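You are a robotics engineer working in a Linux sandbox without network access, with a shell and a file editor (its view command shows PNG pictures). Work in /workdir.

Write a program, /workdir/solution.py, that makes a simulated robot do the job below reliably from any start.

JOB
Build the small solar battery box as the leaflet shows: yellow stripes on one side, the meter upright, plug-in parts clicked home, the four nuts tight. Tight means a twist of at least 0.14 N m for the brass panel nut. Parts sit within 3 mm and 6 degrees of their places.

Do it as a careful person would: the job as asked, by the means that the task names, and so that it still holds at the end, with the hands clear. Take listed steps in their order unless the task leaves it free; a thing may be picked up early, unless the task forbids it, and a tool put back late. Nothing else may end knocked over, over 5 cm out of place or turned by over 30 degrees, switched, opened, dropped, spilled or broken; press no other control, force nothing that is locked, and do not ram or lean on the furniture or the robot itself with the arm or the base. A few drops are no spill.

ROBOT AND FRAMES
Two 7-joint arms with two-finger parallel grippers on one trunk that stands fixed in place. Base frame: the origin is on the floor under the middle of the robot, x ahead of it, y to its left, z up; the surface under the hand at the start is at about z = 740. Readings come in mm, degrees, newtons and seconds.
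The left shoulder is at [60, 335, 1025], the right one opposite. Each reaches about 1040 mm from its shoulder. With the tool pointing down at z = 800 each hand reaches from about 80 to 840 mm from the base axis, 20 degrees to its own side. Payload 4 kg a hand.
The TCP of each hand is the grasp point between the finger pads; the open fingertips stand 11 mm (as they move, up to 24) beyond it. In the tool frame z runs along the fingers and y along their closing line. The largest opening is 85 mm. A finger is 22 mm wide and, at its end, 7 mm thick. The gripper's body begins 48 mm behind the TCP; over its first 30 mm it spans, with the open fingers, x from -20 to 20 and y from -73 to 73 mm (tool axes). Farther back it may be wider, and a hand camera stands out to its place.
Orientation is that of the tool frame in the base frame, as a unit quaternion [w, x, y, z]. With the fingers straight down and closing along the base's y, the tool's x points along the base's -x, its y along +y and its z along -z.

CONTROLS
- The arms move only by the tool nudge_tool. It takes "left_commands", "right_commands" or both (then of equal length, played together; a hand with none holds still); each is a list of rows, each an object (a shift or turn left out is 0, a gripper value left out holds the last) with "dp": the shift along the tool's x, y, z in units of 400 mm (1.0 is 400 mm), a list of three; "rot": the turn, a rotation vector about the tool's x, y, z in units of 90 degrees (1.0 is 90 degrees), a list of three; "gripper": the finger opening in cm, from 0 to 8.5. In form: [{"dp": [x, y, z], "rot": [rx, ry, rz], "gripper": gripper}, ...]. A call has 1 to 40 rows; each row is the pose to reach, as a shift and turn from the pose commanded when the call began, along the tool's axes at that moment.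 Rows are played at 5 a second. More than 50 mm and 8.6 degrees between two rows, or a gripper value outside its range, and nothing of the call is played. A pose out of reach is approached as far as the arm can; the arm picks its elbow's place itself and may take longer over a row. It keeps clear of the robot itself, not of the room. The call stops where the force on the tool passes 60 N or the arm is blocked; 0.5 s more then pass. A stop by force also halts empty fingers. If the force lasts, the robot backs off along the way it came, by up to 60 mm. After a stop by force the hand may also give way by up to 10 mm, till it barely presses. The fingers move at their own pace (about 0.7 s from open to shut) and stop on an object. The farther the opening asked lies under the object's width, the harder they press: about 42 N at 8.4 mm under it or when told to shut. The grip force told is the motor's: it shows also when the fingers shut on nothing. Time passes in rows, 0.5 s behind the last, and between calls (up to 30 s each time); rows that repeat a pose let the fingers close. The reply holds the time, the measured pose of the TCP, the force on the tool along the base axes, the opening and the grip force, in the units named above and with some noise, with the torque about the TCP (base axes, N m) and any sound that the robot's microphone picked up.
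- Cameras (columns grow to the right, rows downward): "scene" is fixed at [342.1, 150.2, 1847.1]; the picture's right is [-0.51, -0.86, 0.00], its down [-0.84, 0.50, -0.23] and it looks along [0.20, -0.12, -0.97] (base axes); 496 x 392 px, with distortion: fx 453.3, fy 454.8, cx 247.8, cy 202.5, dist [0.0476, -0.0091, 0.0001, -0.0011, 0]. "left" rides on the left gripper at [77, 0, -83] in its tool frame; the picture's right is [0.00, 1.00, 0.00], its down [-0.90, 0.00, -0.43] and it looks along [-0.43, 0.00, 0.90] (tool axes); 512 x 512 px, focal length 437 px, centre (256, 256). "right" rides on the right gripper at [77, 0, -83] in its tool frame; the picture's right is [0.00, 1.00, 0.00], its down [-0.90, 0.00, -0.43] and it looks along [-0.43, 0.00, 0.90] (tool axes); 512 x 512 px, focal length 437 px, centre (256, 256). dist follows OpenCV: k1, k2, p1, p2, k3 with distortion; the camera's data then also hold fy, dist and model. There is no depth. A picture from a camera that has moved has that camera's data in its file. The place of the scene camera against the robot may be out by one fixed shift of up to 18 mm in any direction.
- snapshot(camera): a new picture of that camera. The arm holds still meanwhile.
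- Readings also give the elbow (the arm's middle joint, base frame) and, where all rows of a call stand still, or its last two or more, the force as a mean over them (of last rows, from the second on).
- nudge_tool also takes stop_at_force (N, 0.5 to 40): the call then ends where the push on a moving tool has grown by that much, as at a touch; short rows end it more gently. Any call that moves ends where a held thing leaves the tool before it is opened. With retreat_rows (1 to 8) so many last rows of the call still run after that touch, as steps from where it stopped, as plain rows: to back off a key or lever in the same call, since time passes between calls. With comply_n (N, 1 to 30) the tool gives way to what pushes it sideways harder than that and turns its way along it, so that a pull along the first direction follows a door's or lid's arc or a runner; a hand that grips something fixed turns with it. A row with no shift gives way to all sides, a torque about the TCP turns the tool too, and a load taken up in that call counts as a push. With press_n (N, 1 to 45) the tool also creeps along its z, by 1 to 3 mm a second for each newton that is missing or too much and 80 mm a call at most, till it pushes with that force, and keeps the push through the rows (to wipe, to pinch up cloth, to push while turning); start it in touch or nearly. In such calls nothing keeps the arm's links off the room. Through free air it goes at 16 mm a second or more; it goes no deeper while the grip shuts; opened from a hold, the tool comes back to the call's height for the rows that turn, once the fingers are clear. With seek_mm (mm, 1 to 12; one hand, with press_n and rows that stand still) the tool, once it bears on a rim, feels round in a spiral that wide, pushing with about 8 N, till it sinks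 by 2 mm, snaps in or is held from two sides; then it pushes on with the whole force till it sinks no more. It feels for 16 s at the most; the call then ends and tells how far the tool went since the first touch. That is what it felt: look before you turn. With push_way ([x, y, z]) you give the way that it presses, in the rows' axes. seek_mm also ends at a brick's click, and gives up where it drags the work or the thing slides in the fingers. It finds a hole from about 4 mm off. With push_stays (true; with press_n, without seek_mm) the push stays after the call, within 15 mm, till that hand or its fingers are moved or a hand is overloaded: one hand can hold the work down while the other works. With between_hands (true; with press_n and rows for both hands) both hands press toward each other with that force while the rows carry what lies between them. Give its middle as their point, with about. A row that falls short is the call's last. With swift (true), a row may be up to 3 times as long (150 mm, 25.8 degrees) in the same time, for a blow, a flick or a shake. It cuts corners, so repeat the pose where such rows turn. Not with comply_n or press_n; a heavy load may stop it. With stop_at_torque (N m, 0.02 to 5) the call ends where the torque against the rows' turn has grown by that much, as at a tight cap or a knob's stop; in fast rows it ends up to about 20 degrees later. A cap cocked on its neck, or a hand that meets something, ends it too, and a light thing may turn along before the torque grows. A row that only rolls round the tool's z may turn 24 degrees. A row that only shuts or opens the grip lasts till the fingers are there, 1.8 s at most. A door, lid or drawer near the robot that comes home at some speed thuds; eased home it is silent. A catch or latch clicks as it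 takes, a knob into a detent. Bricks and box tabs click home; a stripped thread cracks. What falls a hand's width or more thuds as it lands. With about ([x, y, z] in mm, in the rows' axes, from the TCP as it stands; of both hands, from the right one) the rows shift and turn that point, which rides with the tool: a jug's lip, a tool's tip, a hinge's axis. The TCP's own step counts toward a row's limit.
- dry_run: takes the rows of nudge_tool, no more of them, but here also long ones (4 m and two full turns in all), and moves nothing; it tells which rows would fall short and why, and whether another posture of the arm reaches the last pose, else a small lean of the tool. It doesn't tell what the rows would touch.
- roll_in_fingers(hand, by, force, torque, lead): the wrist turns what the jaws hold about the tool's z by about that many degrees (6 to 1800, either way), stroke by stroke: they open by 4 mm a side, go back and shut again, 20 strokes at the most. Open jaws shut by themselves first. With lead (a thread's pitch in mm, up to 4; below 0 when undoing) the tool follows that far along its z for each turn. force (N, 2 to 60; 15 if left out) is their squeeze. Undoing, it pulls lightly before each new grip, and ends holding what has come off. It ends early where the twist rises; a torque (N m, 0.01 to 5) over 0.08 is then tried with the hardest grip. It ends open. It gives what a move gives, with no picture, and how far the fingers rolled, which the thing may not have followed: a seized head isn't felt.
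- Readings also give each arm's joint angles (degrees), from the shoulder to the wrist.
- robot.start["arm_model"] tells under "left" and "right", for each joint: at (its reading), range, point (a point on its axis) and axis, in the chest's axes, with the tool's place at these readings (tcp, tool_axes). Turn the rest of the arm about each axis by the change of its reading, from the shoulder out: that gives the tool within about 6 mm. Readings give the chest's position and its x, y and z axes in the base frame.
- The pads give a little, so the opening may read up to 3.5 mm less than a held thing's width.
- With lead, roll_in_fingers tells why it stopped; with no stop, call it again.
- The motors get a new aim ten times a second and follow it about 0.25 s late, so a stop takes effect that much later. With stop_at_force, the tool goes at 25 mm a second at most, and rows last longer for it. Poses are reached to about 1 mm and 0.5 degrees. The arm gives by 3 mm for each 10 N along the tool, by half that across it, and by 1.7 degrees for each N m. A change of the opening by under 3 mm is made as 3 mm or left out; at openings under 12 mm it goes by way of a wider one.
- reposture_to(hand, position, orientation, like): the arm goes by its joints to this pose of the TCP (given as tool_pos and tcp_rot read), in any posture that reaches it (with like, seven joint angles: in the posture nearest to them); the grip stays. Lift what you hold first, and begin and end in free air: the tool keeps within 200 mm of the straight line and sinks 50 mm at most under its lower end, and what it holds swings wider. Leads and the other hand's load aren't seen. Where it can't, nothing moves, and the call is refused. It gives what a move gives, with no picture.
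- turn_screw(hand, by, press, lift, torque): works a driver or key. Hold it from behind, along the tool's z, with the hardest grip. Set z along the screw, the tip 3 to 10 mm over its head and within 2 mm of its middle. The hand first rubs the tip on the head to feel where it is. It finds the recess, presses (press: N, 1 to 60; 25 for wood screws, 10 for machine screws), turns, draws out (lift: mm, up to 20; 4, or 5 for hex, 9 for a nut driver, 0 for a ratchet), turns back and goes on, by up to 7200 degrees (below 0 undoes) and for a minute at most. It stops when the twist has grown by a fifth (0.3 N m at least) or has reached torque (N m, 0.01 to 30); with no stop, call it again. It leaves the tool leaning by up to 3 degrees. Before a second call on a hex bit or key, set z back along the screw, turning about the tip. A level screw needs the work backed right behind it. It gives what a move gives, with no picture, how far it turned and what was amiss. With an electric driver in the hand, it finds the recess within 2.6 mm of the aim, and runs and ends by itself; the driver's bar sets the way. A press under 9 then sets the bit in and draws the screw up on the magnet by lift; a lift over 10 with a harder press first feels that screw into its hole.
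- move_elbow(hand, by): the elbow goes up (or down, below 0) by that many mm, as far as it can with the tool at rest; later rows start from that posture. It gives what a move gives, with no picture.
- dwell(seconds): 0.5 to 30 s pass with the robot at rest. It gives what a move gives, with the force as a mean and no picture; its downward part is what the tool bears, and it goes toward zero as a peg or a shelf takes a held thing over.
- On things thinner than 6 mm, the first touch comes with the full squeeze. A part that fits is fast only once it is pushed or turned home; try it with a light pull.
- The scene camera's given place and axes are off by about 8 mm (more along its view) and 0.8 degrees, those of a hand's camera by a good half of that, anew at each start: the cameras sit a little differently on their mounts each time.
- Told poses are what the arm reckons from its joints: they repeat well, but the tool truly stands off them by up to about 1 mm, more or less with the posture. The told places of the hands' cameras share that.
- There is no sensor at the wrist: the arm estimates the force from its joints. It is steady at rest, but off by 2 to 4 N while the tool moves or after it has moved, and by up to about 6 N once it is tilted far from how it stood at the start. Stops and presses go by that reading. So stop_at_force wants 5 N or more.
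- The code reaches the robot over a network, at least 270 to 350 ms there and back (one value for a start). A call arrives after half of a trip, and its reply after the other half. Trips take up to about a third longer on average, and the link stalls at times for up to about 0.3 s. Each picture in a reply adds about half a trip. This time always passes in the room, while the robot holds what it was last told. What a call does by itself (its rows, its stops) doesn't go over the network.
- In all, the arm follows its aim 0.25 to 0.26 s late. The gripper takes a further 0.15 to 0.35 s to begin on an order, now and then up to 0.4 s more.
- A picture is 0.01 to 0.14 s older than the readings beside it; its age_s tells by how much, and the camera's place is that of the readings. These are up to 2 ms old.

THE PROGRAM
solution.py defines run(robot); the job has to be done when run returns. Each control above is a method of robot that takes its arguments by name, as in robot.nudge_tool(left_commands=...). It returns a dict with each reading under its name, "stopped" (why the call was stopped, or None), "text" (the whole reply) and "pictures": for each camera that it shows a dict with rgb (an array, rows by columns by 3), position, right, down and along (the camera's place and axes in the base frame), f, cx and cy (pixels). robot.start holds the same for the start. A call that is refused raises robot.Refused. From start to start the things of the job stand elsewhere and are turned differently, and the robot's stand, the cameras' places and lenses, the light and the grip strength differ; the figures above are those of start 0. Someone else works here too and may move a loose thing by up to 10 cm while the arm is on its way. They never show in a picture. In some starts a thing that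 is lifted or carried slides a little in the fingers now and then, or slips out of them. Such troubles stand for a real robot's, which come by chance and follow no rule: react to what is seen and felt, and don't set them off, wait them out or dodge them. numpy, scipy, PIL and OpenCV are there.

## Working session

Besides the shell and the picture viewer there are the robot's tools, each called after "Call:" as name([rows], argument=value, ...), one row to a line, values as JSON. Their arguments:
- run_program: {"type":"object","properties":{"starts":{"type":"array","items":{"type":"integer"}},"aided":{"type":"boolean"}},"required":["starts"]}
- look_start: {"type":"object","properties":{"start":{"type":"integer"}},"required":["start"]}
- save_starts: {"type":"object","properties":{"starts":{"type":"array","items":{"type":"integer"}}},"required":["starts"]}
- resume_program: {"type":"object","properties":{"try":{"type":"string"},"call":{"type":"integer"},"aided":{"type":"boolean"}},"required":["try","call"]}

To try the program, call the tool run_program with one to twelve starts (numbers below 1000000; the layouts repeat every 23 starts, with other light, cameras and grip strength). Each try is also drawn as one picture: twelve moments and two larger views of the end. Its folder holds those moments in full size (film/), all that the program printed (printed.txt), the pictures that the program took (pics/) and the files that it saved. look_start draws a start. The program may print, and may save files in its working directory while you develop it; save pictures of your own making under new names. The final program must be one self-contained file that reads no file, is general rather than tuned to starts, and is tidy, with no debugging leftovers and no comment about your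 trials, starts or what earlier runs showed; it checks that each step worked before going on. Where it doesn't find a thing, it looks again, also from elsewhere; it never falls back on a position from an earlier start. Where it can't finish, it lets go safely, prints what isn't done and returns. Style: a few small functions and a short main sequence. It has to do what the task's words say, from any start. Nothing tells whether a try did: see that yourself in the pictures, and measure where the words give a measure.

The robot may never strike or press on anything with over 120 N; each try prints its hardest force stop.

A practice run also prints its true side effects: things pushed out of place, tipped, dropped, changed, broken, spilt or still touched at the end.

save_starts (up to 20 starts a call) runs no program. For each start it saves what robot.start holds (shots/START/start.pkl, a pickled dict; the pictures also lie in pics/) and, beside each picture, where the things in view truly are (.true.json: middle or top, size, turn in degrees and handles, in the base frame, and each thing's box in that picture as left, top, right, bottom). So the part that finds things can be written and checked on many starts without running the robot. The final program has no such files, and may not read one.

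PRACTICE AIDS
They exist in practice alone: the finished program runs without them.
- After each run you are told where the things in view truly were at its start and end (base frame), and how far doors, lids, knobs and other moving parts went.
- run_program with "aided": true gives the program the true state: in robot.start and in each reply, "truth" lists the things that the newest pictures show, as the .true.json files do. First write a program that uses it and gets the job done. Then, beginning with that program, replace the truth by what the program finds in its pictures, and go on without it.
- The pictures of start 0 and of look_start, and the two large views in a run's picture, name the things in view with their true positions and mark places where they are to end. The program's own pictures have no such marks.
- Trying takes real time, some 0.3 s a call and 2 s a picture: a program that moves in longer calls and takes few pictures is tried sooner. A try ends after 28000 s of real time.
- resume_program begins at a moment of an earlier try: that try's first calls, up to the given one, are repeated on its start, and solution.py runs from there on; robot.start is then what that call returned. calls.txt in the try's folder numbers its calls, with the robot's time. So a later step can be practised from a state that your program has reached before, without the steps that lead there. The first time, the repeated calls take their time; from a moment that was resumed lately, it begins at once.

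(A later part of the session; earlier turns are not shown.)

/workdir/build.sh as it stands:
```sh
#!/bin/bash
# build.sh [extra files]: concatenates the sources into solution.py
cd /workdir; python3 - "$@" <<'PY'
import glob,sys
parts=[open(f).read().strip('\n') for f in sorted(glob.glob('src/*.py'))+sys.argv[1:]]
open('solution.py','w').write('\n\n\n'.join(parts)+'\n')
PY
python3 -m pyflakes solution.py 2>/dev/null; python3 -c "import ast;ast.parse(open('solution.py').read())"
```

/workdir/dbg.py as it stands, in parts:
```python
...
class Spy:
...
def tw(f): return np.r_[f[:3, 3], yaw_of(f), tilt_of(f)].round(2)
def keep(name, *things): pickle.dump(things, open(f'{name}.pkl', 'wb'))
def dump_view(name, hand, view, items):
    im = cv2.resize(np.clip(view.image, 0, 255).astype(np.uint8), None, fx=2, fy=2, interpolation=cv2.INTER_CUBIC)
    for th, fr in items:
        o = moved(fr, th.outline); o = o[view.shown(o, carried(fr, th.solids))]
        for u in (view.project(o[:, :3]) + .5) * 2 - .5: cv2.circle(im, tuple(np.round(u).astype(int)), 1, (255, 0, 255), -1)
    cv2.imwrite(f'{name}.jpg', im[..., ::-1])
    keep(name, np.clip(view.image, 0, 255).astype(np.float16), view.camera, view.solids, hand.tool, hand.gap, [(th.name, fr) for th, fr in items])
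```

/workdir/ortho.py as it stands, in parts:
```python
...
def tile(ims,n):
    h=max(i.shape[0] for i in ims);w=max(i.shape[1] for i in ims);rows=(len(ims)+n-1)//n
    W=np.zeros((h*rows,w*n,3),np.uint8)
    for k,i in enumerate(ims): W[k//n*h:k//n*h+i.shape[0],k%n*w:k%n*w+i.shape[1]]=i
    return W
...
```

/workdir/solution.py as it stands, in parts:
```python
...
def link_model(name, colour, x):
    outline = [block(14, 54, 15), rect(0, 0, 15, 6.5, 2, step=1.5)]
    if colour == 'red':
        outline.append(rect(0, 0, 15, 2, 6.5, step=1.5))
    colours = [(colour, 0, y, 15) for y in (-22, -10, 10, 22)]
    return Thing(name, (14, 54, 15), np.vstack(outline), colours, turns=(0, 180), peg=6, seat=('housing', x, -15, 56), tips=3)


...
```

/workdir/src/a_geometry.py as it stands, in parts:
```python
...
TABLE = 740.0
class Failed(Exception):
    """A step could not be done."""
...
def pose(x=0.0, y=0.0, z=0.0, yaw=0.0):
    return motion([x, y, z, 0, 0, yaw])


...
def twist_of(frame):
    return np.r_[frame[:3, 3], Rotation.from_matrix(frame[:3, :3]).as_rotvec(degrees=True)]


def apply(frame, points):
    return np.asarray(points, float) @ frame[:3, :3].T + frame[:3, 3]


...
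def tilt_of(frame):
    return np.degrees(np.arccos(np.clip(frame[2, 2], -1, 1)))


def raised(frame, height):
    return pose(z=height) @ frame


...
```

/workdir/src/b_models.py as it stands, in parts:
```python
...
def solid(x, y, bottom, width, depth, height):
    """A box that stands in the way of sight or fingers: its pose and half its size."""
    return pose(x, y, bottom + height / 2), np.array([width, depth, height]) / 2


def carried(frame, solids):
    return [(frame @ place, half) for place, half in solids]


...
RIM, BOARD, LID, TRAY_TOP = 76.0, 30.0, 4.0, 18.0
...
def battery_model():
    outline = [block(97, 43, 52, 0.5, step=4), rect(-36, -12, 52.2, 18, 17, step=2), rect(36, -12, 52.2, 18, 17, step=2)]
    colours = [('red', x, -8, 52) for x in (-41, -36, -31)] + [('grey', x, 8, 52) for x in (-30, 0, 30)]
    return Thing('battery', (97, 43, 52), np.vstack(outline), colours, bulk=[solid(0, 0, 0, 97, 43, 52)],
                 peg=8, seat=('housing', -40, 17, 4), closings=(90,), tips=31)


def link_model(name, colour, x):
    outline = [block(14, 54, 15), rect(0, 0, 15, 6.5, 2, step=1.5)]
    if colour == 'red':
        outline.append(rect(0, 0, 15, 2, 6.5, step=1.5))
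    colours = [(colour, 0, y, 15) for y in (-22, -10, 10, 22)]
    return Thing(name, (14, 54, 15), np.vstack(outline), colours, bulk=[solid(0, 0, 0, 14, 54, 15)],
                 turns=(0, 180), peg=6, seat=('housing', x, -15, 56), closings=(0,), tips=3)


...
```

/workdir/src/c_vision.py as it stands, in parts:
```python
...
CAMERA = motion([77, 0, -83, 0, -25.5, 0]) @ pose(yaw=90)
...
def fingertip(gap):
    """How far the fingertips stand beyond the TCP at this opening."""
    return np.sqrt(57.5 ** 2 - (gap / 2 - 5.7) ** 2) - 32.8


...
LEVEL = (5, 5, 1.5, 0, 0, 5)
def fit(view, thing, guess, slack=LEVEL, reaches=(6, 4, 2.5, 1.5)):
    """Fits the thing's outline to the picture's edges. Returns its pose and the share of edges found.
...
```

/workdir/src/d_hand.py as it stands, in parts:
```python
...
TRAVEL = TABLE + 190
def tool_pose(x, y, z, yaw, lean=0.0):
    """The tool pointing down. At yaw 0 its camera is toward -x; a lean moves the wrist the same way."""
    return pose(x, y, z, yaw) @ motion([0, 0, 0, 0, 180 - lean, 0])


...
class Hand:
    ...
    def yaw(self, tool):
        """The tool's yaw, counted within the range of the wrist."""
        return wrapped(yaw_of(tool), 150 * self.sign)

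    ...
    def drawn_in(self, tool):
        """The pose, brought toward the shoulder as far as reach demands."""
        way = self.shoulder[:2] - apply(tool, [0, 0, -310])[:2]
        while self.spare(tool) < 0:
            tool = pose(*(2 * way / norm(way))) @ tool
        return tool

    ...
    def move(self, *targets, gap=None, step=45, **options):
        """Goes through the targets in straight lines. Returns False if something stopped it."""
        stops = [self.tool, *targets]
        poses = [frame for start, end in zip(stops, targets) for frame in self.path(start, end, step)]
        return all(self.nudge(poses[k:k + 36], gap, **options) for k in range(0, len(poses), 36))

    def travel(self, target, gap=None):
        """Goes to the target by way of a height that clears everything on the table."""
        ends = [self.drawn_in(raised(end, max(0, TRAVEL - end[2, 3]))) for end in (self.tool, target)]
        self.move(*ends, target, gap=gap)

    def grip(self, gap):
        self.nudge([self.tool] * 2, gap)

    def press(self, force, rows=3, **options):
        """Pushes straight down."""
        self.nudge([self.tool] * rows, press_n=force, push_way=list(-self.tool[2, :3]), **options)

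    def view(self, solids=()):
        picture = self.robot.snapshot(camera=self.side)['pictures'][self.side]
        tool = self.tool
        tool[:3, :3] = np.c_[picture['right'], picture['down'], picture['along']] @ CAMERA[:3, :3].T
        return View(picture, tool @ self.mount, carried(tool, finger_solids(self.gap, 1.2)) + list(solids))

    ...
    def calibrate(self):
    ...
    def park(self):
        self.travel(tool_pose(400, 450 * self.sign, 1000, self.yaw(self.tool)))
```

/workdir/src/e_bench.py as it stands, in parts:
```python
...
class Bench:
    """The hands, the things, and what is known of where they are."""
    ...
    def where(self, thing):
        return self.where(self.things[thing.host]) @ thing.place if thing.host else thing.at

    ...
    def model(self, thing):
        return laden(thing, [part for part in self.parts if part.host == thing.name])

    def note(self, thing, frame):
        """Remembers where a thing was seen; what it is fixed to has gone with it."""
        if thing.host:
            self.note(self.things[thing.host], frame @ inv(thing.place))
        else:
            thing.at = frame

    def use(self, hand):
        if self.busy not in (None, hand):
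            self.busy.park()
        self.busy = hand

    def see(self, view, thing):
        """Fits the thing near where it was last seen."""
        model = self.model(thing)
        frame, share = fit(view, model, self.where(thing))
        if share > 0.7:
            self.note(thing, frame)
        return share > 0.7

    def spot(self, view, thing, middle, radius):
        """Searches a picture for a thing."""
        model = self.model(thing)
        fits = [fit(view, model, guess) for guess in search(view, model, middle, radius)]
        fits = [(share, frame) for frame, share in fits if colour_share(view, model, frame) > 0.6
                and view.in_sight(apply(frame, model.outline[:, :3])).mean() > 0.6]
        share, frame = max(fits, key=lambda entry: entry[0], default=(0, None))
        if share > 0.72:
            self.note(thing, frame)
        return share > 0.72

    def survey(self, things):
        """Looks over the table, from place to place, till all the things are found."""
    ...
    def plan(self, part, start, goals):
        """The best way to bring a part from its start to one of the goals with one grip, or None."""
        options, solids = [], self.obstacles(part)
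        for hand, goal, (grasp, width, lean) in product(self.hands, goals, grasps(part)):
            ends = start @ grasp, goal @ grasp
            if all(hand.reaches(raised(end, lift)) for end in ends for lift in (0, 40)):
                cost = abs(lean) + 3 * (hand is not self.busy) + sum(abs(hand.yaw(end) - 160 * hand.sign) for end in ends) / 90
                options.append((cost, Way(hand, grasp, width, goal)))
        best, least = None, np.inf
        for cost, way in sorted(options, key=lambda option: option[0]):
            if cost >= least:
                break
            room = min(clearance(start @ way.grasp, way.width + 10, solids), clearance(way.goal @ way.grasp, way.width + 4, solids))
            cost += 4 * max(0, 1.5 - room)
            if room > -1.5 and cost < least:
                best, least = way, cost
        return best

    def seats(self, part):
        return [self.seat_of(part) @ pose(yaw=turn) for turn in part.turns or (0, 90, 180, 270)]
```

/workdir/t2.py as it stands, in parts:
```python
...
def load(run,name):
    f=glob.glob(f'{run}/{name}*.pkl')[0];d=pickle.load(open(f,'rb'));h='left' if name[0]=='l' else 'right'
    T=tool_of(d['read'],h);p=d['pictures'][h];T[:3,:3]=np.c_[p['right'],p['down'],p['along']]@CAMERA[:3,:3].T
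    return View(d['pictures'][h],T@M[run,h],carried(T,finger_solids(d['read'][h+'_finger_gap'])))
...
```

View /workdir/pics/m.png

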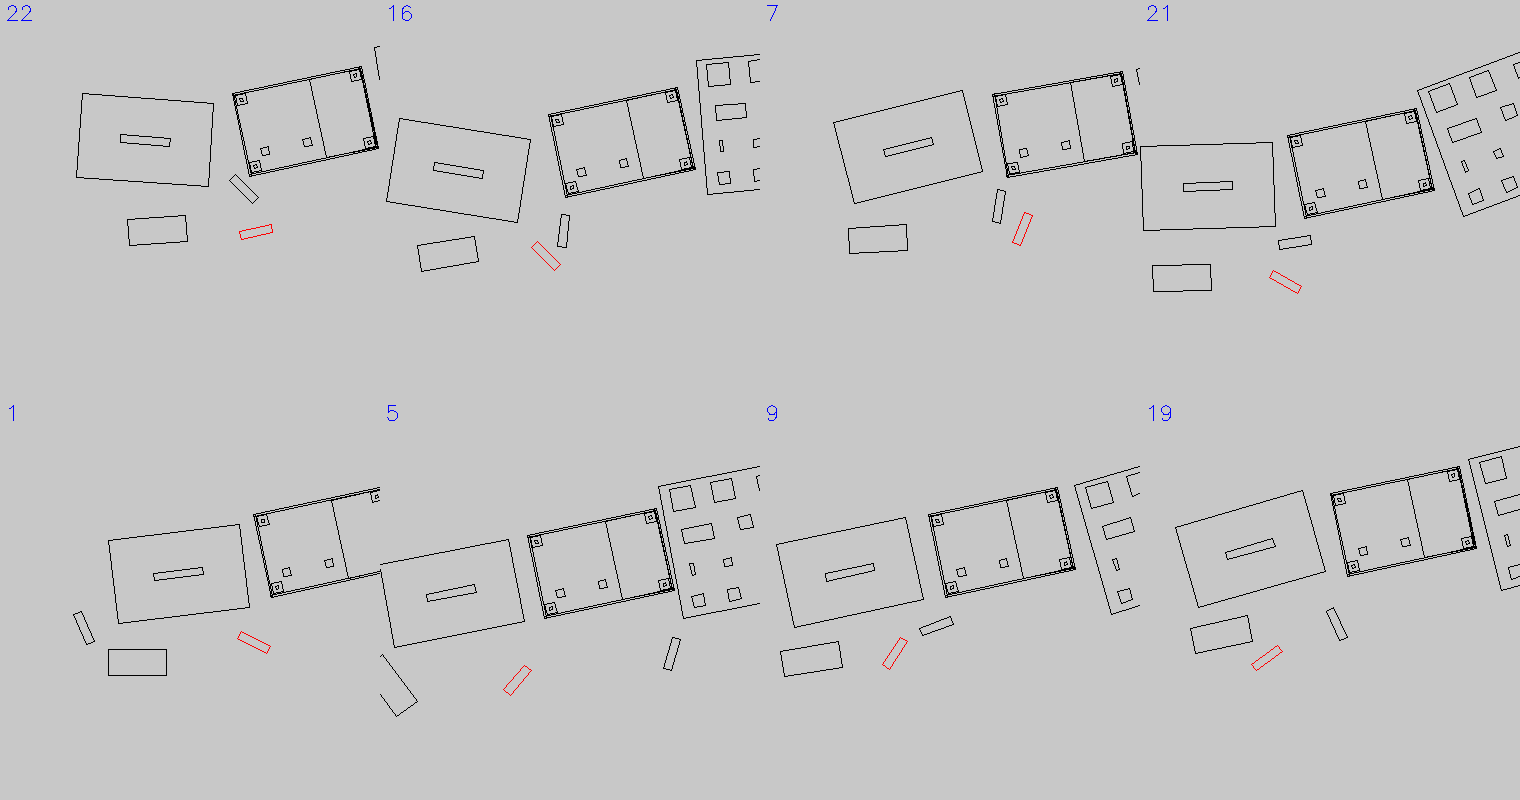

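```bash
cd /workdir && python3 - <<'EOF'
s=open('src/b_models.py').read()
s=s.replace("seat=('housing', x, -15, 56), closings=(0,), tips=3)","seat=('housing', x, -15, 56), tips=3)")
open('src/b_models.py','w').write(s)
s=open('src/e_bench.py').read()
s=s.replace("cost = abs(lean) + 3 *","cost = abs(lean) + width / 10 + 3 *")
s=s.replace("if room > -1.5 and cost < least","if room > -0.5 and cost < least")
open('src/e_bench.py','w').write(s)
EOF
cat > x1.py <<'EOF'
import copy
def look_pose(hand,tool,point,dist):
    tool=pose(*-tool[:3,3])@tool
    return hand.drawn_in(pose(*(point-apply(tool@CAMERA,[0,0.05*dist,dist])))@tool)
CNT=[0]
def nm(s): CNT[0]+=1;return f'{CNT[0]:03d}_{s}'.replace(' ','_')
def take(b,part,goals):
  for attempt in range(5):
    way=b.plan(part,b.where(part),goals())
    if way is None: return None
    hand,grasp,width=way.hand,way.grasp,way.width;b.use(hand)
    at=b.where(part);print('TAKE',part.name,hand.side,'yaw',hand.yaw(at@grasp).round(),'lean',(180-tilt_of(grasp)).round(),'w',width)
    hand.travel(look_pose(hand,at@grasp,at[:3,3]+[0,0,part.size[2]],180 if part.size[0]<60 else 200),gap=min(85,width+12))
    v=hand.view();items=[]
    if part.host:
        ok=b.see(v,b.things[part.host]);items.append((b.model(b.things[part.host]),b.where(b.things[part.host])))
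        if not ok: print(' host not seen')
    at,sh=fit(v,part,b.where(part),(2,2,0,0,0,2 if part.turns else 0) if part.host else LEVEL);print(' fit',tw(inv(b.where(part))@at),round(sh,2))
    dump_view(nm(f'take_{part.name}'),hand,v,items+[(part,at)])
    if sh<.65:
        if part.host: raise Failed('lost '+part.name)
        if not b.spot(v,part,part.at[:3,3],120): b.survey([part])
        continue
    if not part.host: at[2,3]=part.at[2,3] if part.name=='relay' else TABLE;part.at=at
    target=at@grasp
    hand.move(raised(target,part.size[2]+15))
    hand.move(raised(target,part.size[2]-part.tips+5))
    hand.move(target,stop_at_force=10)
    e0=twist_of(inv(target)@hand.tool)
    hand.grip(0)
    hold=inv(hand.tool)@at
    print(' err',e0,'gap',hand.gap,'F',hand.reading[hand.side+'_wrist_force'])
    if abs(hand.gap-width)>4:
        hand.grip(width+12);hand.move(raised(hand.tool,50));continue
    hand.hold=inv(grasp);hand.load=part;part.host=None;part.at=at
    if not (hand.move(raised(hand.tool,20),step=10) and hand.move(hand.drawn_in(raised(hand.tool,TRAVEL-hand.tool[2,3])))) or hand.gap<width-4:
        print(' SLIPPED');continue
    return way
def put(b,way,part,force,seek=3,host=None,peg=None):
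    hand=way.hand;peg=part.peg if peg is None else peg
    host=b.things[host or part.seat[0]];rel=inv(b.where(host))@way.goal
    seat=way.goal;tool=seat@inv(hand.hold)
    lp=look_pose(hand,tool,seat[:3,3],190)
    lp=hand.drawn_in(raised(lp,max(0,TABLE+130-(lp@hand.hold)[2,3])))
    hand.travel(lp)
    v=hand.view()
    T=v.camera@inv(hand.mount)
    inh,sh=fit(v,part,T@hand.hold,(2,2,.7,2,2,2 if part.turns else 0));print(' inhand',twist_of(inv(T@hand.hold)@inh),round(sh,2),'gap',hand.gap)
    v2=copy.copy(v);v2.solids=v.solids+carried(inh,[solid(0,0,-part.peg,*part.size[:2],part.size[2]+part.peg)] if part.name!='panel' else [solid(0,0,0,222,142,4)])
    old=b.where(host);m=b.model(host);f,s2=fit(v2,m,old);print(' host',tw(inv(old)@f),round(s2,2),tw(f))
    if s2>.7 and part.name!='panel': b.note(host,f)
    dump_view(nm(f'put_{part.name}'),hand,v,[(m,f),(part,inh)])
    seat=b.where(host)@rel;target=seat@inv(hand.hold)
    hand.move(hand.drawn_in(raised(target,(lp[2,3]-target[2,3]))),raised(target,peg+12))
    hand.move(raised(target,peg+2),stop_at_force=8)
    print(' above',twist_of(inv(raised(target,peg+2))@hand.tool),'F',hand.reading[hand.side+'_wrist_force'])
    if seek:
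        hand.press(force,seek_mm=seek);print(' sought',twist_of(inv(seat)@hand.tool@hand.hold))
    if force:
        hand.press(force,rows=8);print(' seated',twist_of(inv(seat)@hand.tool@hand.hold))
    part.host=host.name;part.place=rel
def release(b,hand,part):
    hand.grip(hand.gap+5);print(' open',hand.gap,hand.tool[:3,3],'F',hand.reading[hand.side+'_wrist_force'])
    hand.move(raised(hand.tool,15),step=10);hand.move(hand.drawn_in(raised(hand.tool,45)))
    hand.load=None
def check(b,hand,part):
    at=b.where(part);lp=look_pose(hand,hand.tool,at[:3,3],190);hand.move(hand.drawn_in(raised(lp,max(0,TABLE+150-lp[2,3]))),gap=60)
    v=hand.view();host=b.things[part.host];ok=b.see(v,host);at=b.where(part)
    f,sh=fit(v,part,at,(2,2,3,0,0,3 if part.turns else 0));print(' check',ok,twist_of(inv(at)@f),round(sh,2))
    dump_view(nm(f'chk_{part.name}'),hand,v,[(b.model(host),b.where(host)),(part,f)])
def save_state(b,name,robot):
    print('STATE',name,'call',robot.n);keep('state_'+name.replace(' ','_'),[h.mount for h in b.hands],{n:(t.at,t.host,t.place) for n,t in b.things.items()},b.hands.index(b.busy))
def load_state(b,f):
    ms,th,k=pickle.load(open(f,'rb'));b.busy=b.hands[k]
    for h,m in zip(b.hands,ms): h.mount=m
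    for n,(at,host,place) in th.items(): t=b.things[n];t.at,t.host,t.place=at,host,place
def install(b,part,force,seek=3):
    way=take(b,part,lambda:b.seats(part));put(b,way,part,force,seek);release(b,way.hand,part);check(b,way.hand,part)
def pull(b,dx,dy):
    H=b.things['housing'];hand=b.hands[0];b.use(hand)
    t=H.at@tool_pose(0,-68.5,RIM-16+fingertip(3),180)
    hand.travel(raised(t,30),gap=20);hand.move(t,stop_at_force=10);hand.grip(0);print('wall',hand.gap,hand.reading['left_wrist_force'])
    sh=H.at@pose(dx,dy)@inv(H.at);hand.move(sh@hand.tool,step=8);print(hand.reading['left_wrist_force'],hand.reading['left_moment']);hand.grip(20);hand.move(raised(hand.tool,60))
    H.at=sh@H.at;hand.move(look_pose(hand,hand.tool,H.at[:3,3]+[0,0,40],230));v=hand.view();old=H.at;print(b.see(v,H),tw(inv(old)@H.at));dump_view(nm('pulled'),hand,v,[(b.model(H),H.at)])
EOF
cat > x2.py <<'EOF'
def run(robot):
    robot=Spy(robot);b=Bench(robot);T=b.things
    for h in b.hands[::-1]: h.calibrate()
    b.hands[1].park()
    b.survey([t for t in b.things.values() if not t.host])
    save_state(b,'survey',robot)
    for n in ('battery','black link','red link'):
        install(b,T[n],12 if n=='battery' else 25);save_state(b,n,robot)
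    pull(b,-10,-82);save_state(b,'pulled',robot)
    for n in ('controller','orange fuse','purple fuse'):
        install(b,T[n],25);save_state(b,n,robot)
EOF
./build.sh dbg.py x1.py x2.py
```

```text
(no output)
```

Call:
run_program(starts=[0], aided=true)

```text
start 0: the program ran to its end; ended at 381 s after 146 calls; force stops 0; side effects: none; picture: runs/011_start0/film.png
truly, at the start (base frame, mm): green project housing middle [663.0, 86.0, 785.0], turned -78.0 degrees; small lead battery middle [473.0, 389.0, 769.0], turned -78.0 degrees; green top panel middle [625.0, 352.0, 757.0], turned -84.0 degrees; red terminal link middle [449.0, 296.0, 747.0], turned -148.0 degrees; black terminal link middle [512.0, 230.0, 747.0], turned 106.0 degrees; plug-in charge controller middle [686.0, -96.0, 768.0], turned -81.0 degrees; cut-off relay middle [776.0, -265.0, 766.0], turned -81.0 degrees; purple blade fuse middle [646.0, -204.0, 764.0], turned -81.0 degrees; orange blade fuse middle [628.0, -85.0, 764.0], turned -81.0 degrees; brass panel nut middle [574.0, -93.0, 765.0], turned -81.0 degrees; brass panel nut middle [584.0, -153.0, 765.0], turned -81.0 degrees; brass panel nut middle [593.0, -212.0, 765.0], turned -81.0 degrees; brass panel nut middle [602.0, -271.0, 765.0], turned -81.0 degrees; round volt meter middle [746.0, -72.0, 757.0], turned -81.0 degrees; teal usb insert middle [757.0, -141.0, 757.0], turned -81.0 degrees; red rocker insert middle [767.0, -207.0, 759.0], turned -81.0 degrees
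truly, at the end (base frame, mm): green project housing middle [658.0, 82.0, 785.0], turned -76.0 degrees; small lead battery middle [665.0, 125.0, 774.0], turned -77.0 degrees; green top panel middle [625.0, 352.0, 757.0], turned -84.0 degrees; red terminal link middle [633.0, 152.0, 809.0], turned -76.0 degrees; black terminal link middle [655.0, 84.0, 808.0], turned 103.0 degrees; plug-in charge controller middle [666.0, 29.0, 782.0], turned -75.0 degrees; cut-off relay middle [776.0, -265.0, 766.0], turned -81.0 degrees; purple blade fuse middle [572.0, 22.0, 743.0], turned -41.0 degrees; orange blade fuse middle [548.0, 22.0, 743.0], turned -72.0 degrees; brass panel nut middle [575.0, -93.0, 765.0], turned -81.0 degrees; brass panel nut middle [602.0, -271.0, 765.0], turned -81.0 degrees; teal usb insert middle [757.0, -141.0, 757.0], turned -81.0 degrees; red rocker insert middle [767.0, -207.0, 759.0], turned -81.0 degrees; yellow jack insert middle [711.0, -228.0, 758.0], turned -81.0 degrees; black jack insert middle [719.0, -282.0, 758.0], turned -81.0 degrees; white jack insert middle [702.0, -175.0, 758.0], turned -81.0 degrees
 t285.9 nudge_tool r {'press_n': 25} pos[632.0, 26.1, 813.4] F[-3.2, -2.5, 24.7] M[-0.15, 0.63, 0.37] gap23.9  
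 seated [2.   2.98 8.22 0.5  0.11 0.14]
 open 28.8 [632.2  26.1 813.4] F [1.0, -1.3, 1.4]
 check False [1.37 1.68 0.33 0.   0.   0.19] 0.77
STATE controller call 108
TAKE orange fuse right yaw -171.0 lean 0.0 w 6
 fit [ 0.1   0.08  0.   -0.84  0.  ] 0.97
 err [-0.09  0.51  0.62 -0.    0.   -0.12] gap 5.9 F [0.4, 0.3, 0.5]
 inhand [-0.  0.  0. -0. -0.  0.] 0.0 gap 5.9
 host [ 2.55  0.28 -2.03  0.5   0.  ] 0.19 [582.18  76.44 737.79 -77.63   0.  ]
 above [ 0.08 -0.09 -0.64  0.25 -0.2   0.06] F [1.0, 0.0, 0.3]
  #121 t332.3 nudge_tool r {'press_n': 25, 'seek_mm': 3} pos[551.3, 28.8, 776.1] F[3.3, 1.4, 7.1] M[0.07, 0.3, 0.24] gap5.9  the right tool went since the first touch: [2.9, -2.5, 0.0]
 sought [  2.6    3.46 -24.36   0.39   0.42  -1.21]
  #122 t334.8 nudge_tool r {'press_n': 25} pos[551.8, 29.0, 776.0] F[-2.9, -3.0, 24.7] M[-0.15, 0.32, 0.25] gap5.9  
 seated [  2.44   3.94 -24.46   0.29   0.55  -0.17]
 open 10.8 [551.7  29.2 775.2] F [0.4, 0.2, -0.1]
 check False [ 0.   -0.64  0.59  0.    0.   -0.  ] 0.1
STATE orange fuse call 127
TAKE purple fuse right yaw -171.0 lean 0.0 w 6
 host not seen
 fit [0.36 0.06 0.   0.14 0.  ] 0.97
 err [ 0.09 -0.1   0.62  0.03 -0.34 -0.18] gap 5.9 F [1.2, -0.7, 3.8]
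 inhand [-0.  0.  0. -0. -0.  0.] 0.0 gap 5.9
 host [ 0.79 -0.08  1.98  0.41  0.  ] 0.13 [581.47  78.09 741.81 -77.71   0.  ]
  #139 t361.5 nudge_tool r {'stop_at_force': 8} pos[583.7, 38.4, 840.0] F[-1.3, -2.1, 3.9] M[0.11, 0.02, 0.14] gap5.9 stopped in row 1 (right hand): the force on the tool changed by as much as was asked; the commanded pose now lies on the row's line, as far along as the tool got stopped in row 1 (right hand): the force on the tool changed by as much as was asked; the commanded pose now lies on the row's line, as far along as the tool got
 above [ -0.07   0.1  -30.54   0.14  -0.22   0.17] F [-1.3, -2.1, 3.9]
  #140 t370.0 nudge_tool r {'press_n': 25, 'seek_mm': 3} pos[591.1, 33.3, 839.9] F[3.2, 1.1, 5.4] M[0.24, 0.16, 0.35] gap5.9  the right tool went since the first touch: [7.3, -5.3, -0.1]
 sought [ 6.4   6.46 39.44  0.62  0.4   0.06]
  #141 t372.5 nudge_tool r {'press_n': 25} pos[590.9, 33.3, 839.8] F[-3.1, -3.4, 24.6] M[0.13, 0.17, 0.34] gap5.9  
 seated [ 6.38  6.5  39.35  1.07  0.35  0.06]
 open 10.8 [589.9  32.9 839.9] F [-1.1, -0.6, 0.8]
 check False [ 1.33  1.38 -1.49  0.    0.    0.28] 0.17
STATE purple fuse call 146
```

```bash
cd /workdir && sed -i 's/extra = \[l for l in out\[.text.\].split(.\\n.) if l.strip() and not l.startswith(STD)\]/extra = [l.split("; the commanded")[0] for l in out["text"].split("\\n") if l.strip() and not l.startswith(STD)]/; s/ {out\[.stopped.\] or ..} / /' dbg.py && grep -n "extra" dbg.py | cut -c1-200; cut -c1-260 runs/011_start0/printed.txt | head -60
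cat > sheet.py <<'EOF'
import cv2,glob,sys,numpy as np
from ortho import tile
r=sys.argv[1];ims=[]
size=int(sys.argv[2])
for p in sys.argv[3:]:
    for f in sorted(glob.glob(f'runs/{r}/{p}*.jpg')):
        im=cv2.imread(f);im=(255*(im/255.)**.75).astype(np.uint8);im=cv2.resize(im,(size,size),interpolation=cv2.INTER_AREA);cv2.putText(im,f.split('/')[-1][:-4],(4,14),0,.5,(0,255,255));ims.append(im)
cv2.imwrite('pics/m.png',tile(ims,min(len(ims),1560//size)))
EOF
python3 sheet.py 011_start0 512 '*put_bat' '*chk_bat' '*put_bl' '*chk_bl' '*chk_red' '*pulled'
```

```text
16:            extra = [l.split("; the commanded")[0] for l in out["text"].split("\n") if l.strip() and not l.startswith(STD)]
18:            if extra or out['stopped'] or s.verbose or 'press_n' in kw or name != 'nudge_tool':
19:                print(f"  #{s.n} t{out.get('time')} {name} {side[0]} {opts} pos{out.get(side+'_tool_pos')} F{out.get(side+'_wrist_force')} M{out.get(side+'_moment')} gap{out.get(side+'_finger_gap')
STATE survey call 22
TAKE battery left yaw 102.0 lean 0.0 w 43
 fit [-0.46  0.55 -0.1   0.06  0.  ] 1.0
 err [ 0.27 -0.09 -0.11 -0.25  0.06  0.14] gap 43.1 F [0.0, -1.2, 0.7]
 inhand [-1.43  0.89 -0.12  1.32  0.13 -0.23] 0.92 gap 42.8
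 host [-0.13 -0.02 -0.21 -0.06  0.  ] 0.97 [663.69  85.98 739.82 -78.12   0.  ]
 above [ 0.59  0.22  0.01 -0.11  0.23  0.11] F [-0.4, -2.3, -1.7]
  #36 t119.8 nudge_tool l {'press_n': 12, 'seek_mm': 3} pos[664.6, 124.8, 798.9] F[3.3, -4.0, 2.5] M[0.09, 0.36, 0.31] gap42.8  the left tool went since the first touch: [-7.3, -2.8, -0.1]
 sought [ 2.28 -8.05  1.59  0.07 -0.09 -1.33]
  #37 t122.3 nudge_tool l {'press_n': 12} pos[664.6, 125.0, 798.9] F[1.8, -3.5, 5.5] M[0.12, 0.4, 0.3] gap42.8  
 seated [ 2.08 -8.01  1.59  0.07 -0.09 -1.33]
 open 47.7 [663.6 124.  798.4] F [0.7, 0.7, -0.5]
 check False [ 3.14 -0.83  4.49  0.    0.   -1.34] 0.29
STATE battery call 42
TAKE black link left yaw 197.0 lean 0.0 w 14
 fit [ 0.57 -0.62  1.09 -0.3   0.  ] 0.89
 err [-0.48 -0.29  0.09  0.31  0.28 -0.22] gap 13.9 F [0.5, -0.9, 0.7]
 inhand [-0.07  0.26  0.16 -0.4   0.09  0.42] 0.65 gap 13.9
 host [ 1.18 -1.74 -0.23 -0.22  0.  ] 0.41 [662.23  84.46 739.59 -78.34   0.  ]
 above [-0.75 -0.26  0.51 -0.22 -0.14 -0.41] F [0.3, -1.2, 1.2]
  #55 t168.0 nudge_tool l {'press_n': 25, 'seek_mm': 3} pos[651.3, 88.3, 830.7] F[-2.6, -0.8, 7.3] M[0.27, -0.03, -0.03] gap13.9  the left tool went since the first touch: [3.0, 1.9, -0.1]
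 sought [ 0.65 -3.39  7.19 -0.08  0.35 -0.06]
  #56 t170.5 nudge_tool l {'press_n': 25} pos[652.8, 87.8, 830.6] F[-6.9, 0.6, 24.0] M[0.24, 0.01, 0.11] gap13.9  
 seated [-0.22 -4.98  7.09 -0.52  0.52  0.87]
 open 18.9 [653.4  87.5 830.4] F [-0.4, -1.3, -1.3]
 check False [-0.15  0.22  0.8   0.    0.   -0.11] 0.42
STATE black link call 61
TAKE red link left yaw 122.0 lean 0.0 w 14
 fit [0.42 0.88 1.36 0.73 0.  ] 0.8
 err [-0.12  0.55 -0.01  0.15 -0.21  0.15] gap 13.9 F [0.8, 0.1, 1.1]
 inhand [ 0.5   0.42 -0.12  0.05  0.18 -0.49] 0.74 gap 13.9
 host [ 0.3   0.86  0.24 -0.49  0.  ] 0.36 [664.59  85.86 740.06 -78.61   0.  ]
 above [ 0.81 -0.79  0.51  0.35 -0.08  0.06] F [-0.3, -0.6, -0.1]
  #74 t215.9 nudge_tool l {'press_n': 25, 'seek_mm': 3} pos[632.2, 154.8, 830.7] F[3.7, -1.4, 5.8] M[0.04, 0.2, -0.24] gap13.9  the left tool went since the first touch: [-2.2, -3.2, -0.1]
 sought [-2.16  1.2   7.19 -0.92 -0.02 -0.28]
  #75 t218.5 nudge_tool l {'press_n': 25} pos[632.8, 154.5, 830.5] F[-3.1, 1.0, 25.0] M[0.2, 0.22, -0.12] gap13.9  
 seated [-2.59  0.57  7.   -1.15  0.    0.18]
 open 18.9 [633.1 154.3 829.8] F [0.8, 0.0, 0.6]
 check False [-1.6   1.25  4.96  0.    0.    0.28] 0.47
STATE red link call 80
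  #82 t231.9 nudge_tool l {'stop_at_force': 10} pos[596.7, 71.8, 839.5] F[-0.8, -0.4, 1.4] M[0.03, -0.1, -0.06] gap20.8 stopped in row 1 (left hand): the force on the tool changed by as much as was asked; the commanded pose now lies on the row's line, as far a
wall 0.0 [-1.2, -0.7, -0.2]
[1.1, -1.3, 0.3] [0.18, 0.3, -0.04]
False [-0.  0.  0. -0.  0.]
STATE pulled call 88
TAKE controller right yaw -81.0 lean 0.0 w 24
 fit [ 0.26 -0.1   0.    0.01  0.  ] 0.84
 err [0.31 0.14 0.42 0.16 0.01 0.04] gap 23.9 F [-1.0, -2.1, 0.2]
 inhand [ 0.75 -0.13 -0.33 -0.01  2.93  0.3 ] 0.96 gap 23.9
 host [-1.33  2.02  0.92 -0.59  0.  ] 0.09 [583.08  80.6  740.74 -78.71   0.  ]
 above [ 0.38  0.22 -0.62 -0.14 -0.18 -0.46] F [0.5, 0.7, -2.2]
  #102 t283.4 nudge_tool r {'press_n': 25, 'seek_mm': 3} pos[632.0, 26.0, 813.5] F[2.1, 0.5, 8.0] M[0.08, 0.46, 0.36] gap23.9  the right tool went since the first touch: [2.7, -2.3, 0.0]
 sought [ 2.17  3.1   8.33  0.73  0.01 -0.84]
  #103 t285.9 nudge_tool r {'press_n': 25} pos[632.0, 26.1, 813.4] F[-3.2, -2.5, 24.7] M[-0.15, 0.63, 0.37] gap23.9  
 seated [2.   2.98 8.22 0.5  0.11 0.14]
 open 28.8 [632.2  26.1 813.4] F [1.0, -1.3, 1.4]
 check False [1.37 1.68 0.33 0.   0.   0.19] 0.77
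STATE controller call 108
TAKE orange fuse right yaw -171.0 lean 0.0 w 6
 fit [ 0.1   0.08  0.   -0.84  0.  ] 0.97
```

View /workdir/pics/m.png

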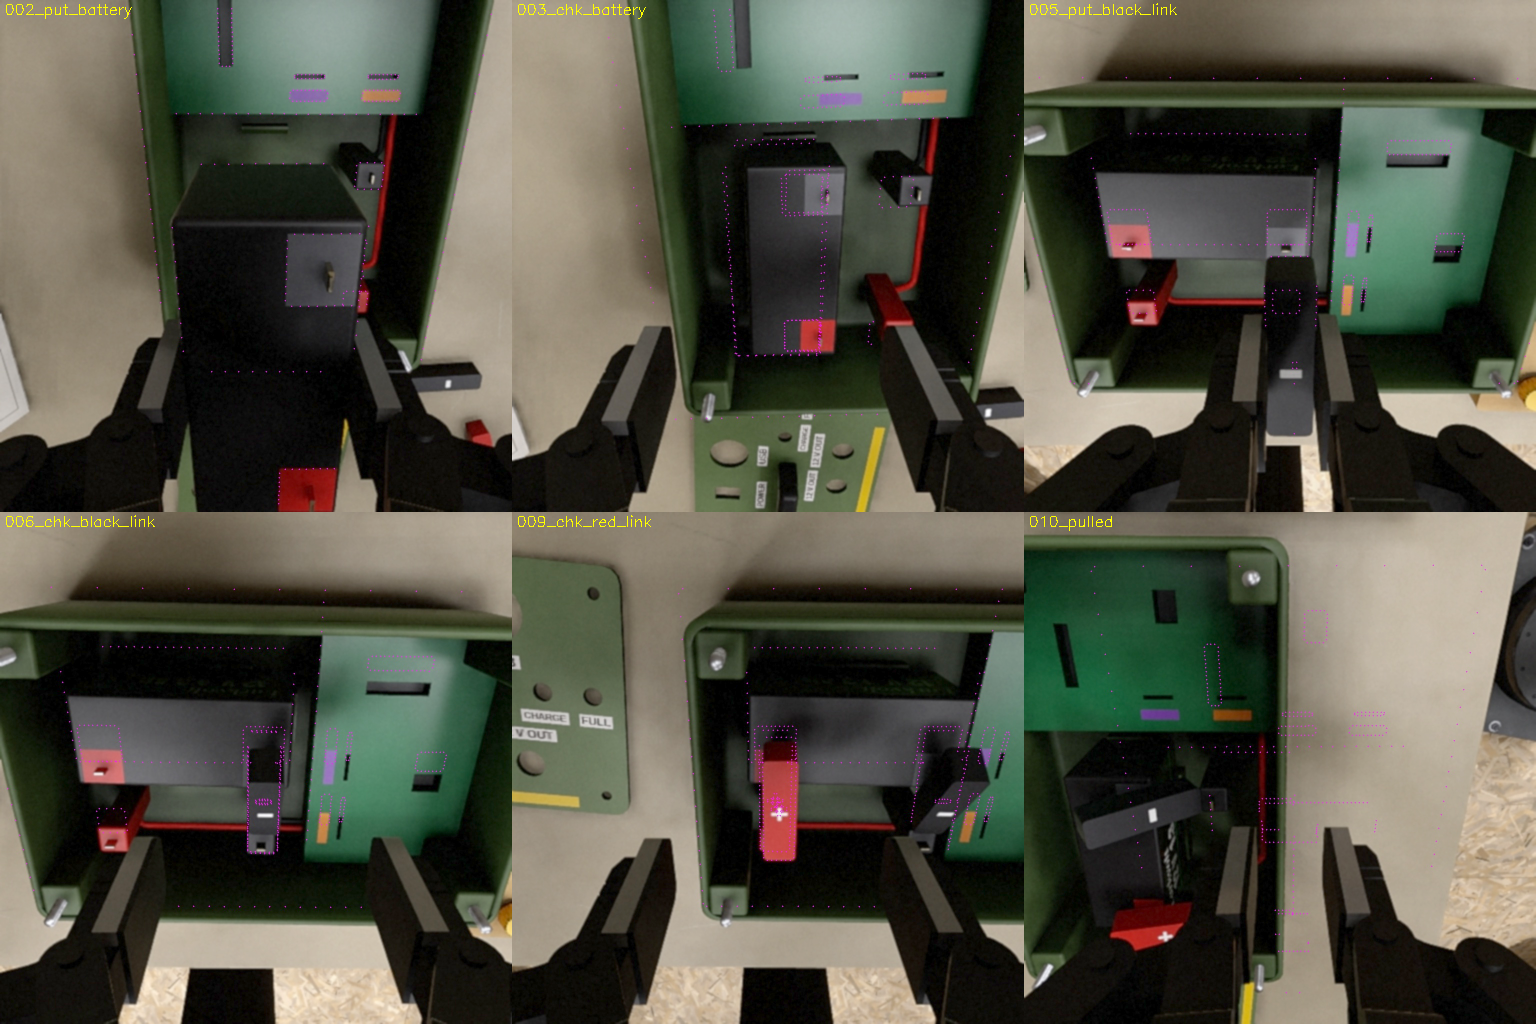

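```bash
cd /workdir && python3 - <<'EOF'
s=open('src/b_models.py').read()
s=s.replace("seat=('housing', -40, 17, 4)","seat=('housing', -40, 17, 5)").replace("('housing', x, -15, 56)","('housing', x, -15, 57)")
open('src/b_models.py','w').write(s)
s=open('src/e_bench.py').read()
s=s.replace('''        if share > 0.7:
            self.note(thing, frame)
        return share > 0.7
''','''        if share > 0.75:
            self.note(thing, frame)
        return share > 0.75 or self.spot(view, thing, self.where(thing)[:3, 3], 110, 0.3)
''').replace("def spot(self, view, thing, middle, radius):","def spot(self, view, thing, middle, radius, whole=0.6):").replace(".mean() > 0.6]",".mean() > whole]")
open('src/e_bench.py','w').write(s)
s=open('x1.py').read()
s=s.replace("""    old=b.where(host);m=b.model(host);f,s2=fit(v2,m,old);print(' host',tw(inv(old)@f),round(s2,2),tw(f))
    if s2>.7 and part.name!='panel': b.note(host,f)
""","""    old=b.where(host);m=b.model(host)
    if part.name!='panel': ok=b.see(v2,host)
    f,s2=fit(v2,m,b.where(host));print(' host',tw(inv(old)@f),round(s2,2),tw(f))
""")
a=s.index("    if seek:");e=s.index("    part.host=host.name")
s=s[:a]+"""    hand.move(raised(target,-2),stop_at_force=7,step=3);d=twist_of(inv(seat)@hand.tool@hand.hold);print(' down',d,'F',hand.reading[hand.side+'_wrist_force'])
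    if seek and d[2]>peg-1.5:
        hand.press(force,seek_mm=seek);print(' sought',twist_of(inv(seat)@hand.tool@hand.hold))
    if force:
        hand.press(force,rows=8);print(' seated',twist_of(inv(seat)@hand.tool@hand.hold))
"""+s[e:]
open('x1.py','w').write(s)
EOF
cat > x2.py <<'EOF'
def run(robot):
    robot=Spy(robot);robot.n=22;b=Bench(robot);T=b.things
    load_state(b,'/workdir/runs/011_start0/state_survey.pkl')
    for n in ('battery','black link','red link'):
        install(b,T[n],12 if n=='battery' else 25);save_state(b,n,robot)
EOF
./build.sh dbg.py x1.py x2.py
```

```text
(no output)
```

Call:
resume_program(try="011_start0", call=22, aided=true)

```text
start 0: the program ran to its end; ended at 177 s after 58 calls; force stops 0; side effects: none; picture: runs/012_start0/film.png
truly, at the start (base frame, mm): green project housing middle [663.0, 86.0, 785.0], turned -78.0 degrees; small lead battery middle [473.0, 389.0, 769.0], turned -78.0 degrees; green top panel middle [625.0, 352.0, 757.0], turned -84.0 degrees; red terminal link middle [449.0, 296.0, 747.0], turned -148.0 degrees; black terminal link middle [512.0, 230.0, 747.0], turned 106.0 degrees; plug-in charge controller middle [686.0, -96.0, 768.0], turned -81.0 degrees; cut-off relay middle [776.0, -265.0, 766.0], turned -81.0 degrees; purple blade fuse middle [646.0, -204.0, 764.0], turned -81.0 degrees; orange blade fuse middle [628.0, -85.0, 764.0], turned -81.0 degrees; brass panel nut middle [574.0, -93.0, 765.0], turned -81.0 degrees; brass panel nut middle [584.0, -153.0, 765.0], turned -81.0 degrees; brass panel nut middle [593.0, -212.0, 765.0], turned -81.0 degrees; brass panel nut middle [602.0, -271.0, 765.0], turned -81.0 degrees; round volt meter middle [746.0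, -72.0, 757.0], turned -81.0 degrees; teal usb insert middle [757.0, -141.0, 757.0], turned -81.0 degrees; red rocker insert middle [767.0, -207.0, 759.0], turned -81.0 degrees
truly, at the end (base frame, mm): green project housing middle [663.0, 86.0, 785.0], turned -78.0 degrees; small lead battery middle [671.0, 129.0, 774.0], turned -78.0 degrees; green top panel middle [625.0, 352.0, 757.0], turned -84.0 degrees; red terminal link middle [632.0, 158.0, 805.0], turned -78.0 degrees; black terminal link middle [647.0, 87.0, 805.0], turned 102.0 degrees; plug-in charge controller middle [686.0, -96.0, 768.0], turned -81.0 degrees; cut-off relay middle [776.0, -265.0, 766.0], turned -81.0 degrees; purple blade fuse middle [646.0, -204.0, 764.0], turned -81.0 degrees; orange blade fuse middle [628.0, -85.0, 764.0], turned -81.0 degrees; brass panel nut middle [574.0, -93.0, 765.0], turned -81.0 degrees; brass panel nut middle [584.0, -153.0, 765.0], turned -81.0 degrees; brass panel nut middle [593.0, -212.0, 765.0], turned -81.0 degrees; brass panel nut middle [602.0, -271.0, 765.0], turned -81.0 degrees; round volt meter middle [746.0, -72.0, 757.0], turned -81.0 degrees; teal usb insert middle [757.0, -141.0, 757.0], turned -81.0 degrees; red rocker insert middle [767.0, -207.0, 759.0], turned -81.0 degrees
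TAKE battery left yaw 102.0 lean 0.0 w 43
 fit [-0.49  0.43 -0.12  0.05  0.  ] 0.96
 err [ 0.91 -0.19  0.49  0.16  0.02  0.2 ] gap 42.8 F [1.3, -1.0, 1.1]
 inhand [-1.86 -0.55 -0.11 -0.6   1.58  0.47] 0.71 gap 42.8
 host [ 0.1  -0.38 -0.1  -0.08  0.  ] 0.97 [663.38  85.68 739.93 -78.14   0.  ]
 above [ 0.83  1.    1.42 -0.16 -0.02  0.16] F [-0.1, -1.6, -3.7]
 down [ 0.36 -0.23 -0.12  0.16 -0.02 -0.09] F [-1.0, -3.5, -1.1]
  #37 t103.6 nudge_tool l {'press_n': 12} pos[671.6, 127.9, 798.3] F[-4.3, -2.4, 6.7] M[0.03, -0.28, 0.16] gap42.8 
 seated [ 0.38 -0.14 -0.12  0.16 -0.02 -0.09]
 open 47.7 [671.7 128.  798.6] F [-0.9, -0.6, -0.2]
 check True [-0.52 -0.95 -0.67  0.    0.   -0.23] 0.71
STATE battery call 42
TAKE black link left yaw 197.0 lean 0.0 w 14
 fit [ 0.55 -0.09  0.96 -0.23  0.  ] 0.92
 err [ 0.09 -0.82 -0.41 -0.08  0.57  0.08] gap 13.9 F [0.9, -1.0, 1.2]
 inhand [-0.3   0.02  0.06 -0.09  0.05  0.06] 0.54 gap 13.9
 host [ 0.2  -0.12  0.09  0.11  0.  ] 0.8 [663.36  86.29 740.42 -77.97   0.  ]
 above [-0.49  0.59  0.41  0.22  0.14  0.09] F [0.5, -0.1, 1.3]
 down [-0.21 -0.05  1.19  0.14  0.22 -0.09] F [-0.9, 0.6, 5.5]
  #56 t135.2 nudge_tool l {'press_n': 25} pos[647.7, 87.2, 825.3] F[-8.4, 3.5, 24.8] M[0.23, 0.21, 0.03] gap13.9 heard: snap
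 seated [ 0.03  0.03  0.19 -0.2   0.25 -0.09]
 open 18.9 [648.1  86.7 824.7] F [0.5, -0.4, -0.1]
 check False [-0.38 -0.56  3.11  0.    0.    0.38] 0.71
STATE black link call 61
TAKE red link left yaw 122.0 lean 0.0 w 14
 fit [0.35 0.61 0.87 0.69 0.  ] 0.84
 err [ 0.22 -0.68  0.09  0.04 -0.16  0.11] gap 13.9 F [0.6, -0.8, 0.4]
 inhand [ 0.5   0.85 -0.08 -0.14  0.13 -0.36] 0.68 gap 13.9
 host [-0.07  0.63 -0.14  0.03  0.  ] 0.64 [663.97  86.49 740.28 -77.95   0.  ]
 above [ 0.48 -0.61  0.31  0.1   0.13 -0.26] F [0.3, -0.1, 1.0]
 down [-0.16 -0.71  1.29  0.23 -0.02 -0.21] F [1.6, 0.7, 5.5]
  #75 t169.7 nudge_tool l {'press_n': 25} pos[634.2, 157.7, 825.2] F[-4.8, 3.6, 25.0] M[-0.02, 0.1, -0.04] gap13.9 heard: snap
 seated [-0.08 -1.3   0.09  0.11 -0.01 -0.21]
 open 18.9 [634.2 157.7 825.1] F [0.5, -0.5, 1.0]
 check False [ 0.02 -2.68  4.66  0.    0.   -0.31] 0.78
STATE red link call 80
```

```bash
cd /workdir && python3 sheet.py 012_start0 768 '*put_red' '*chk_red' '*put_bat' '*chk_bl' 
```

```text
(no output)
```

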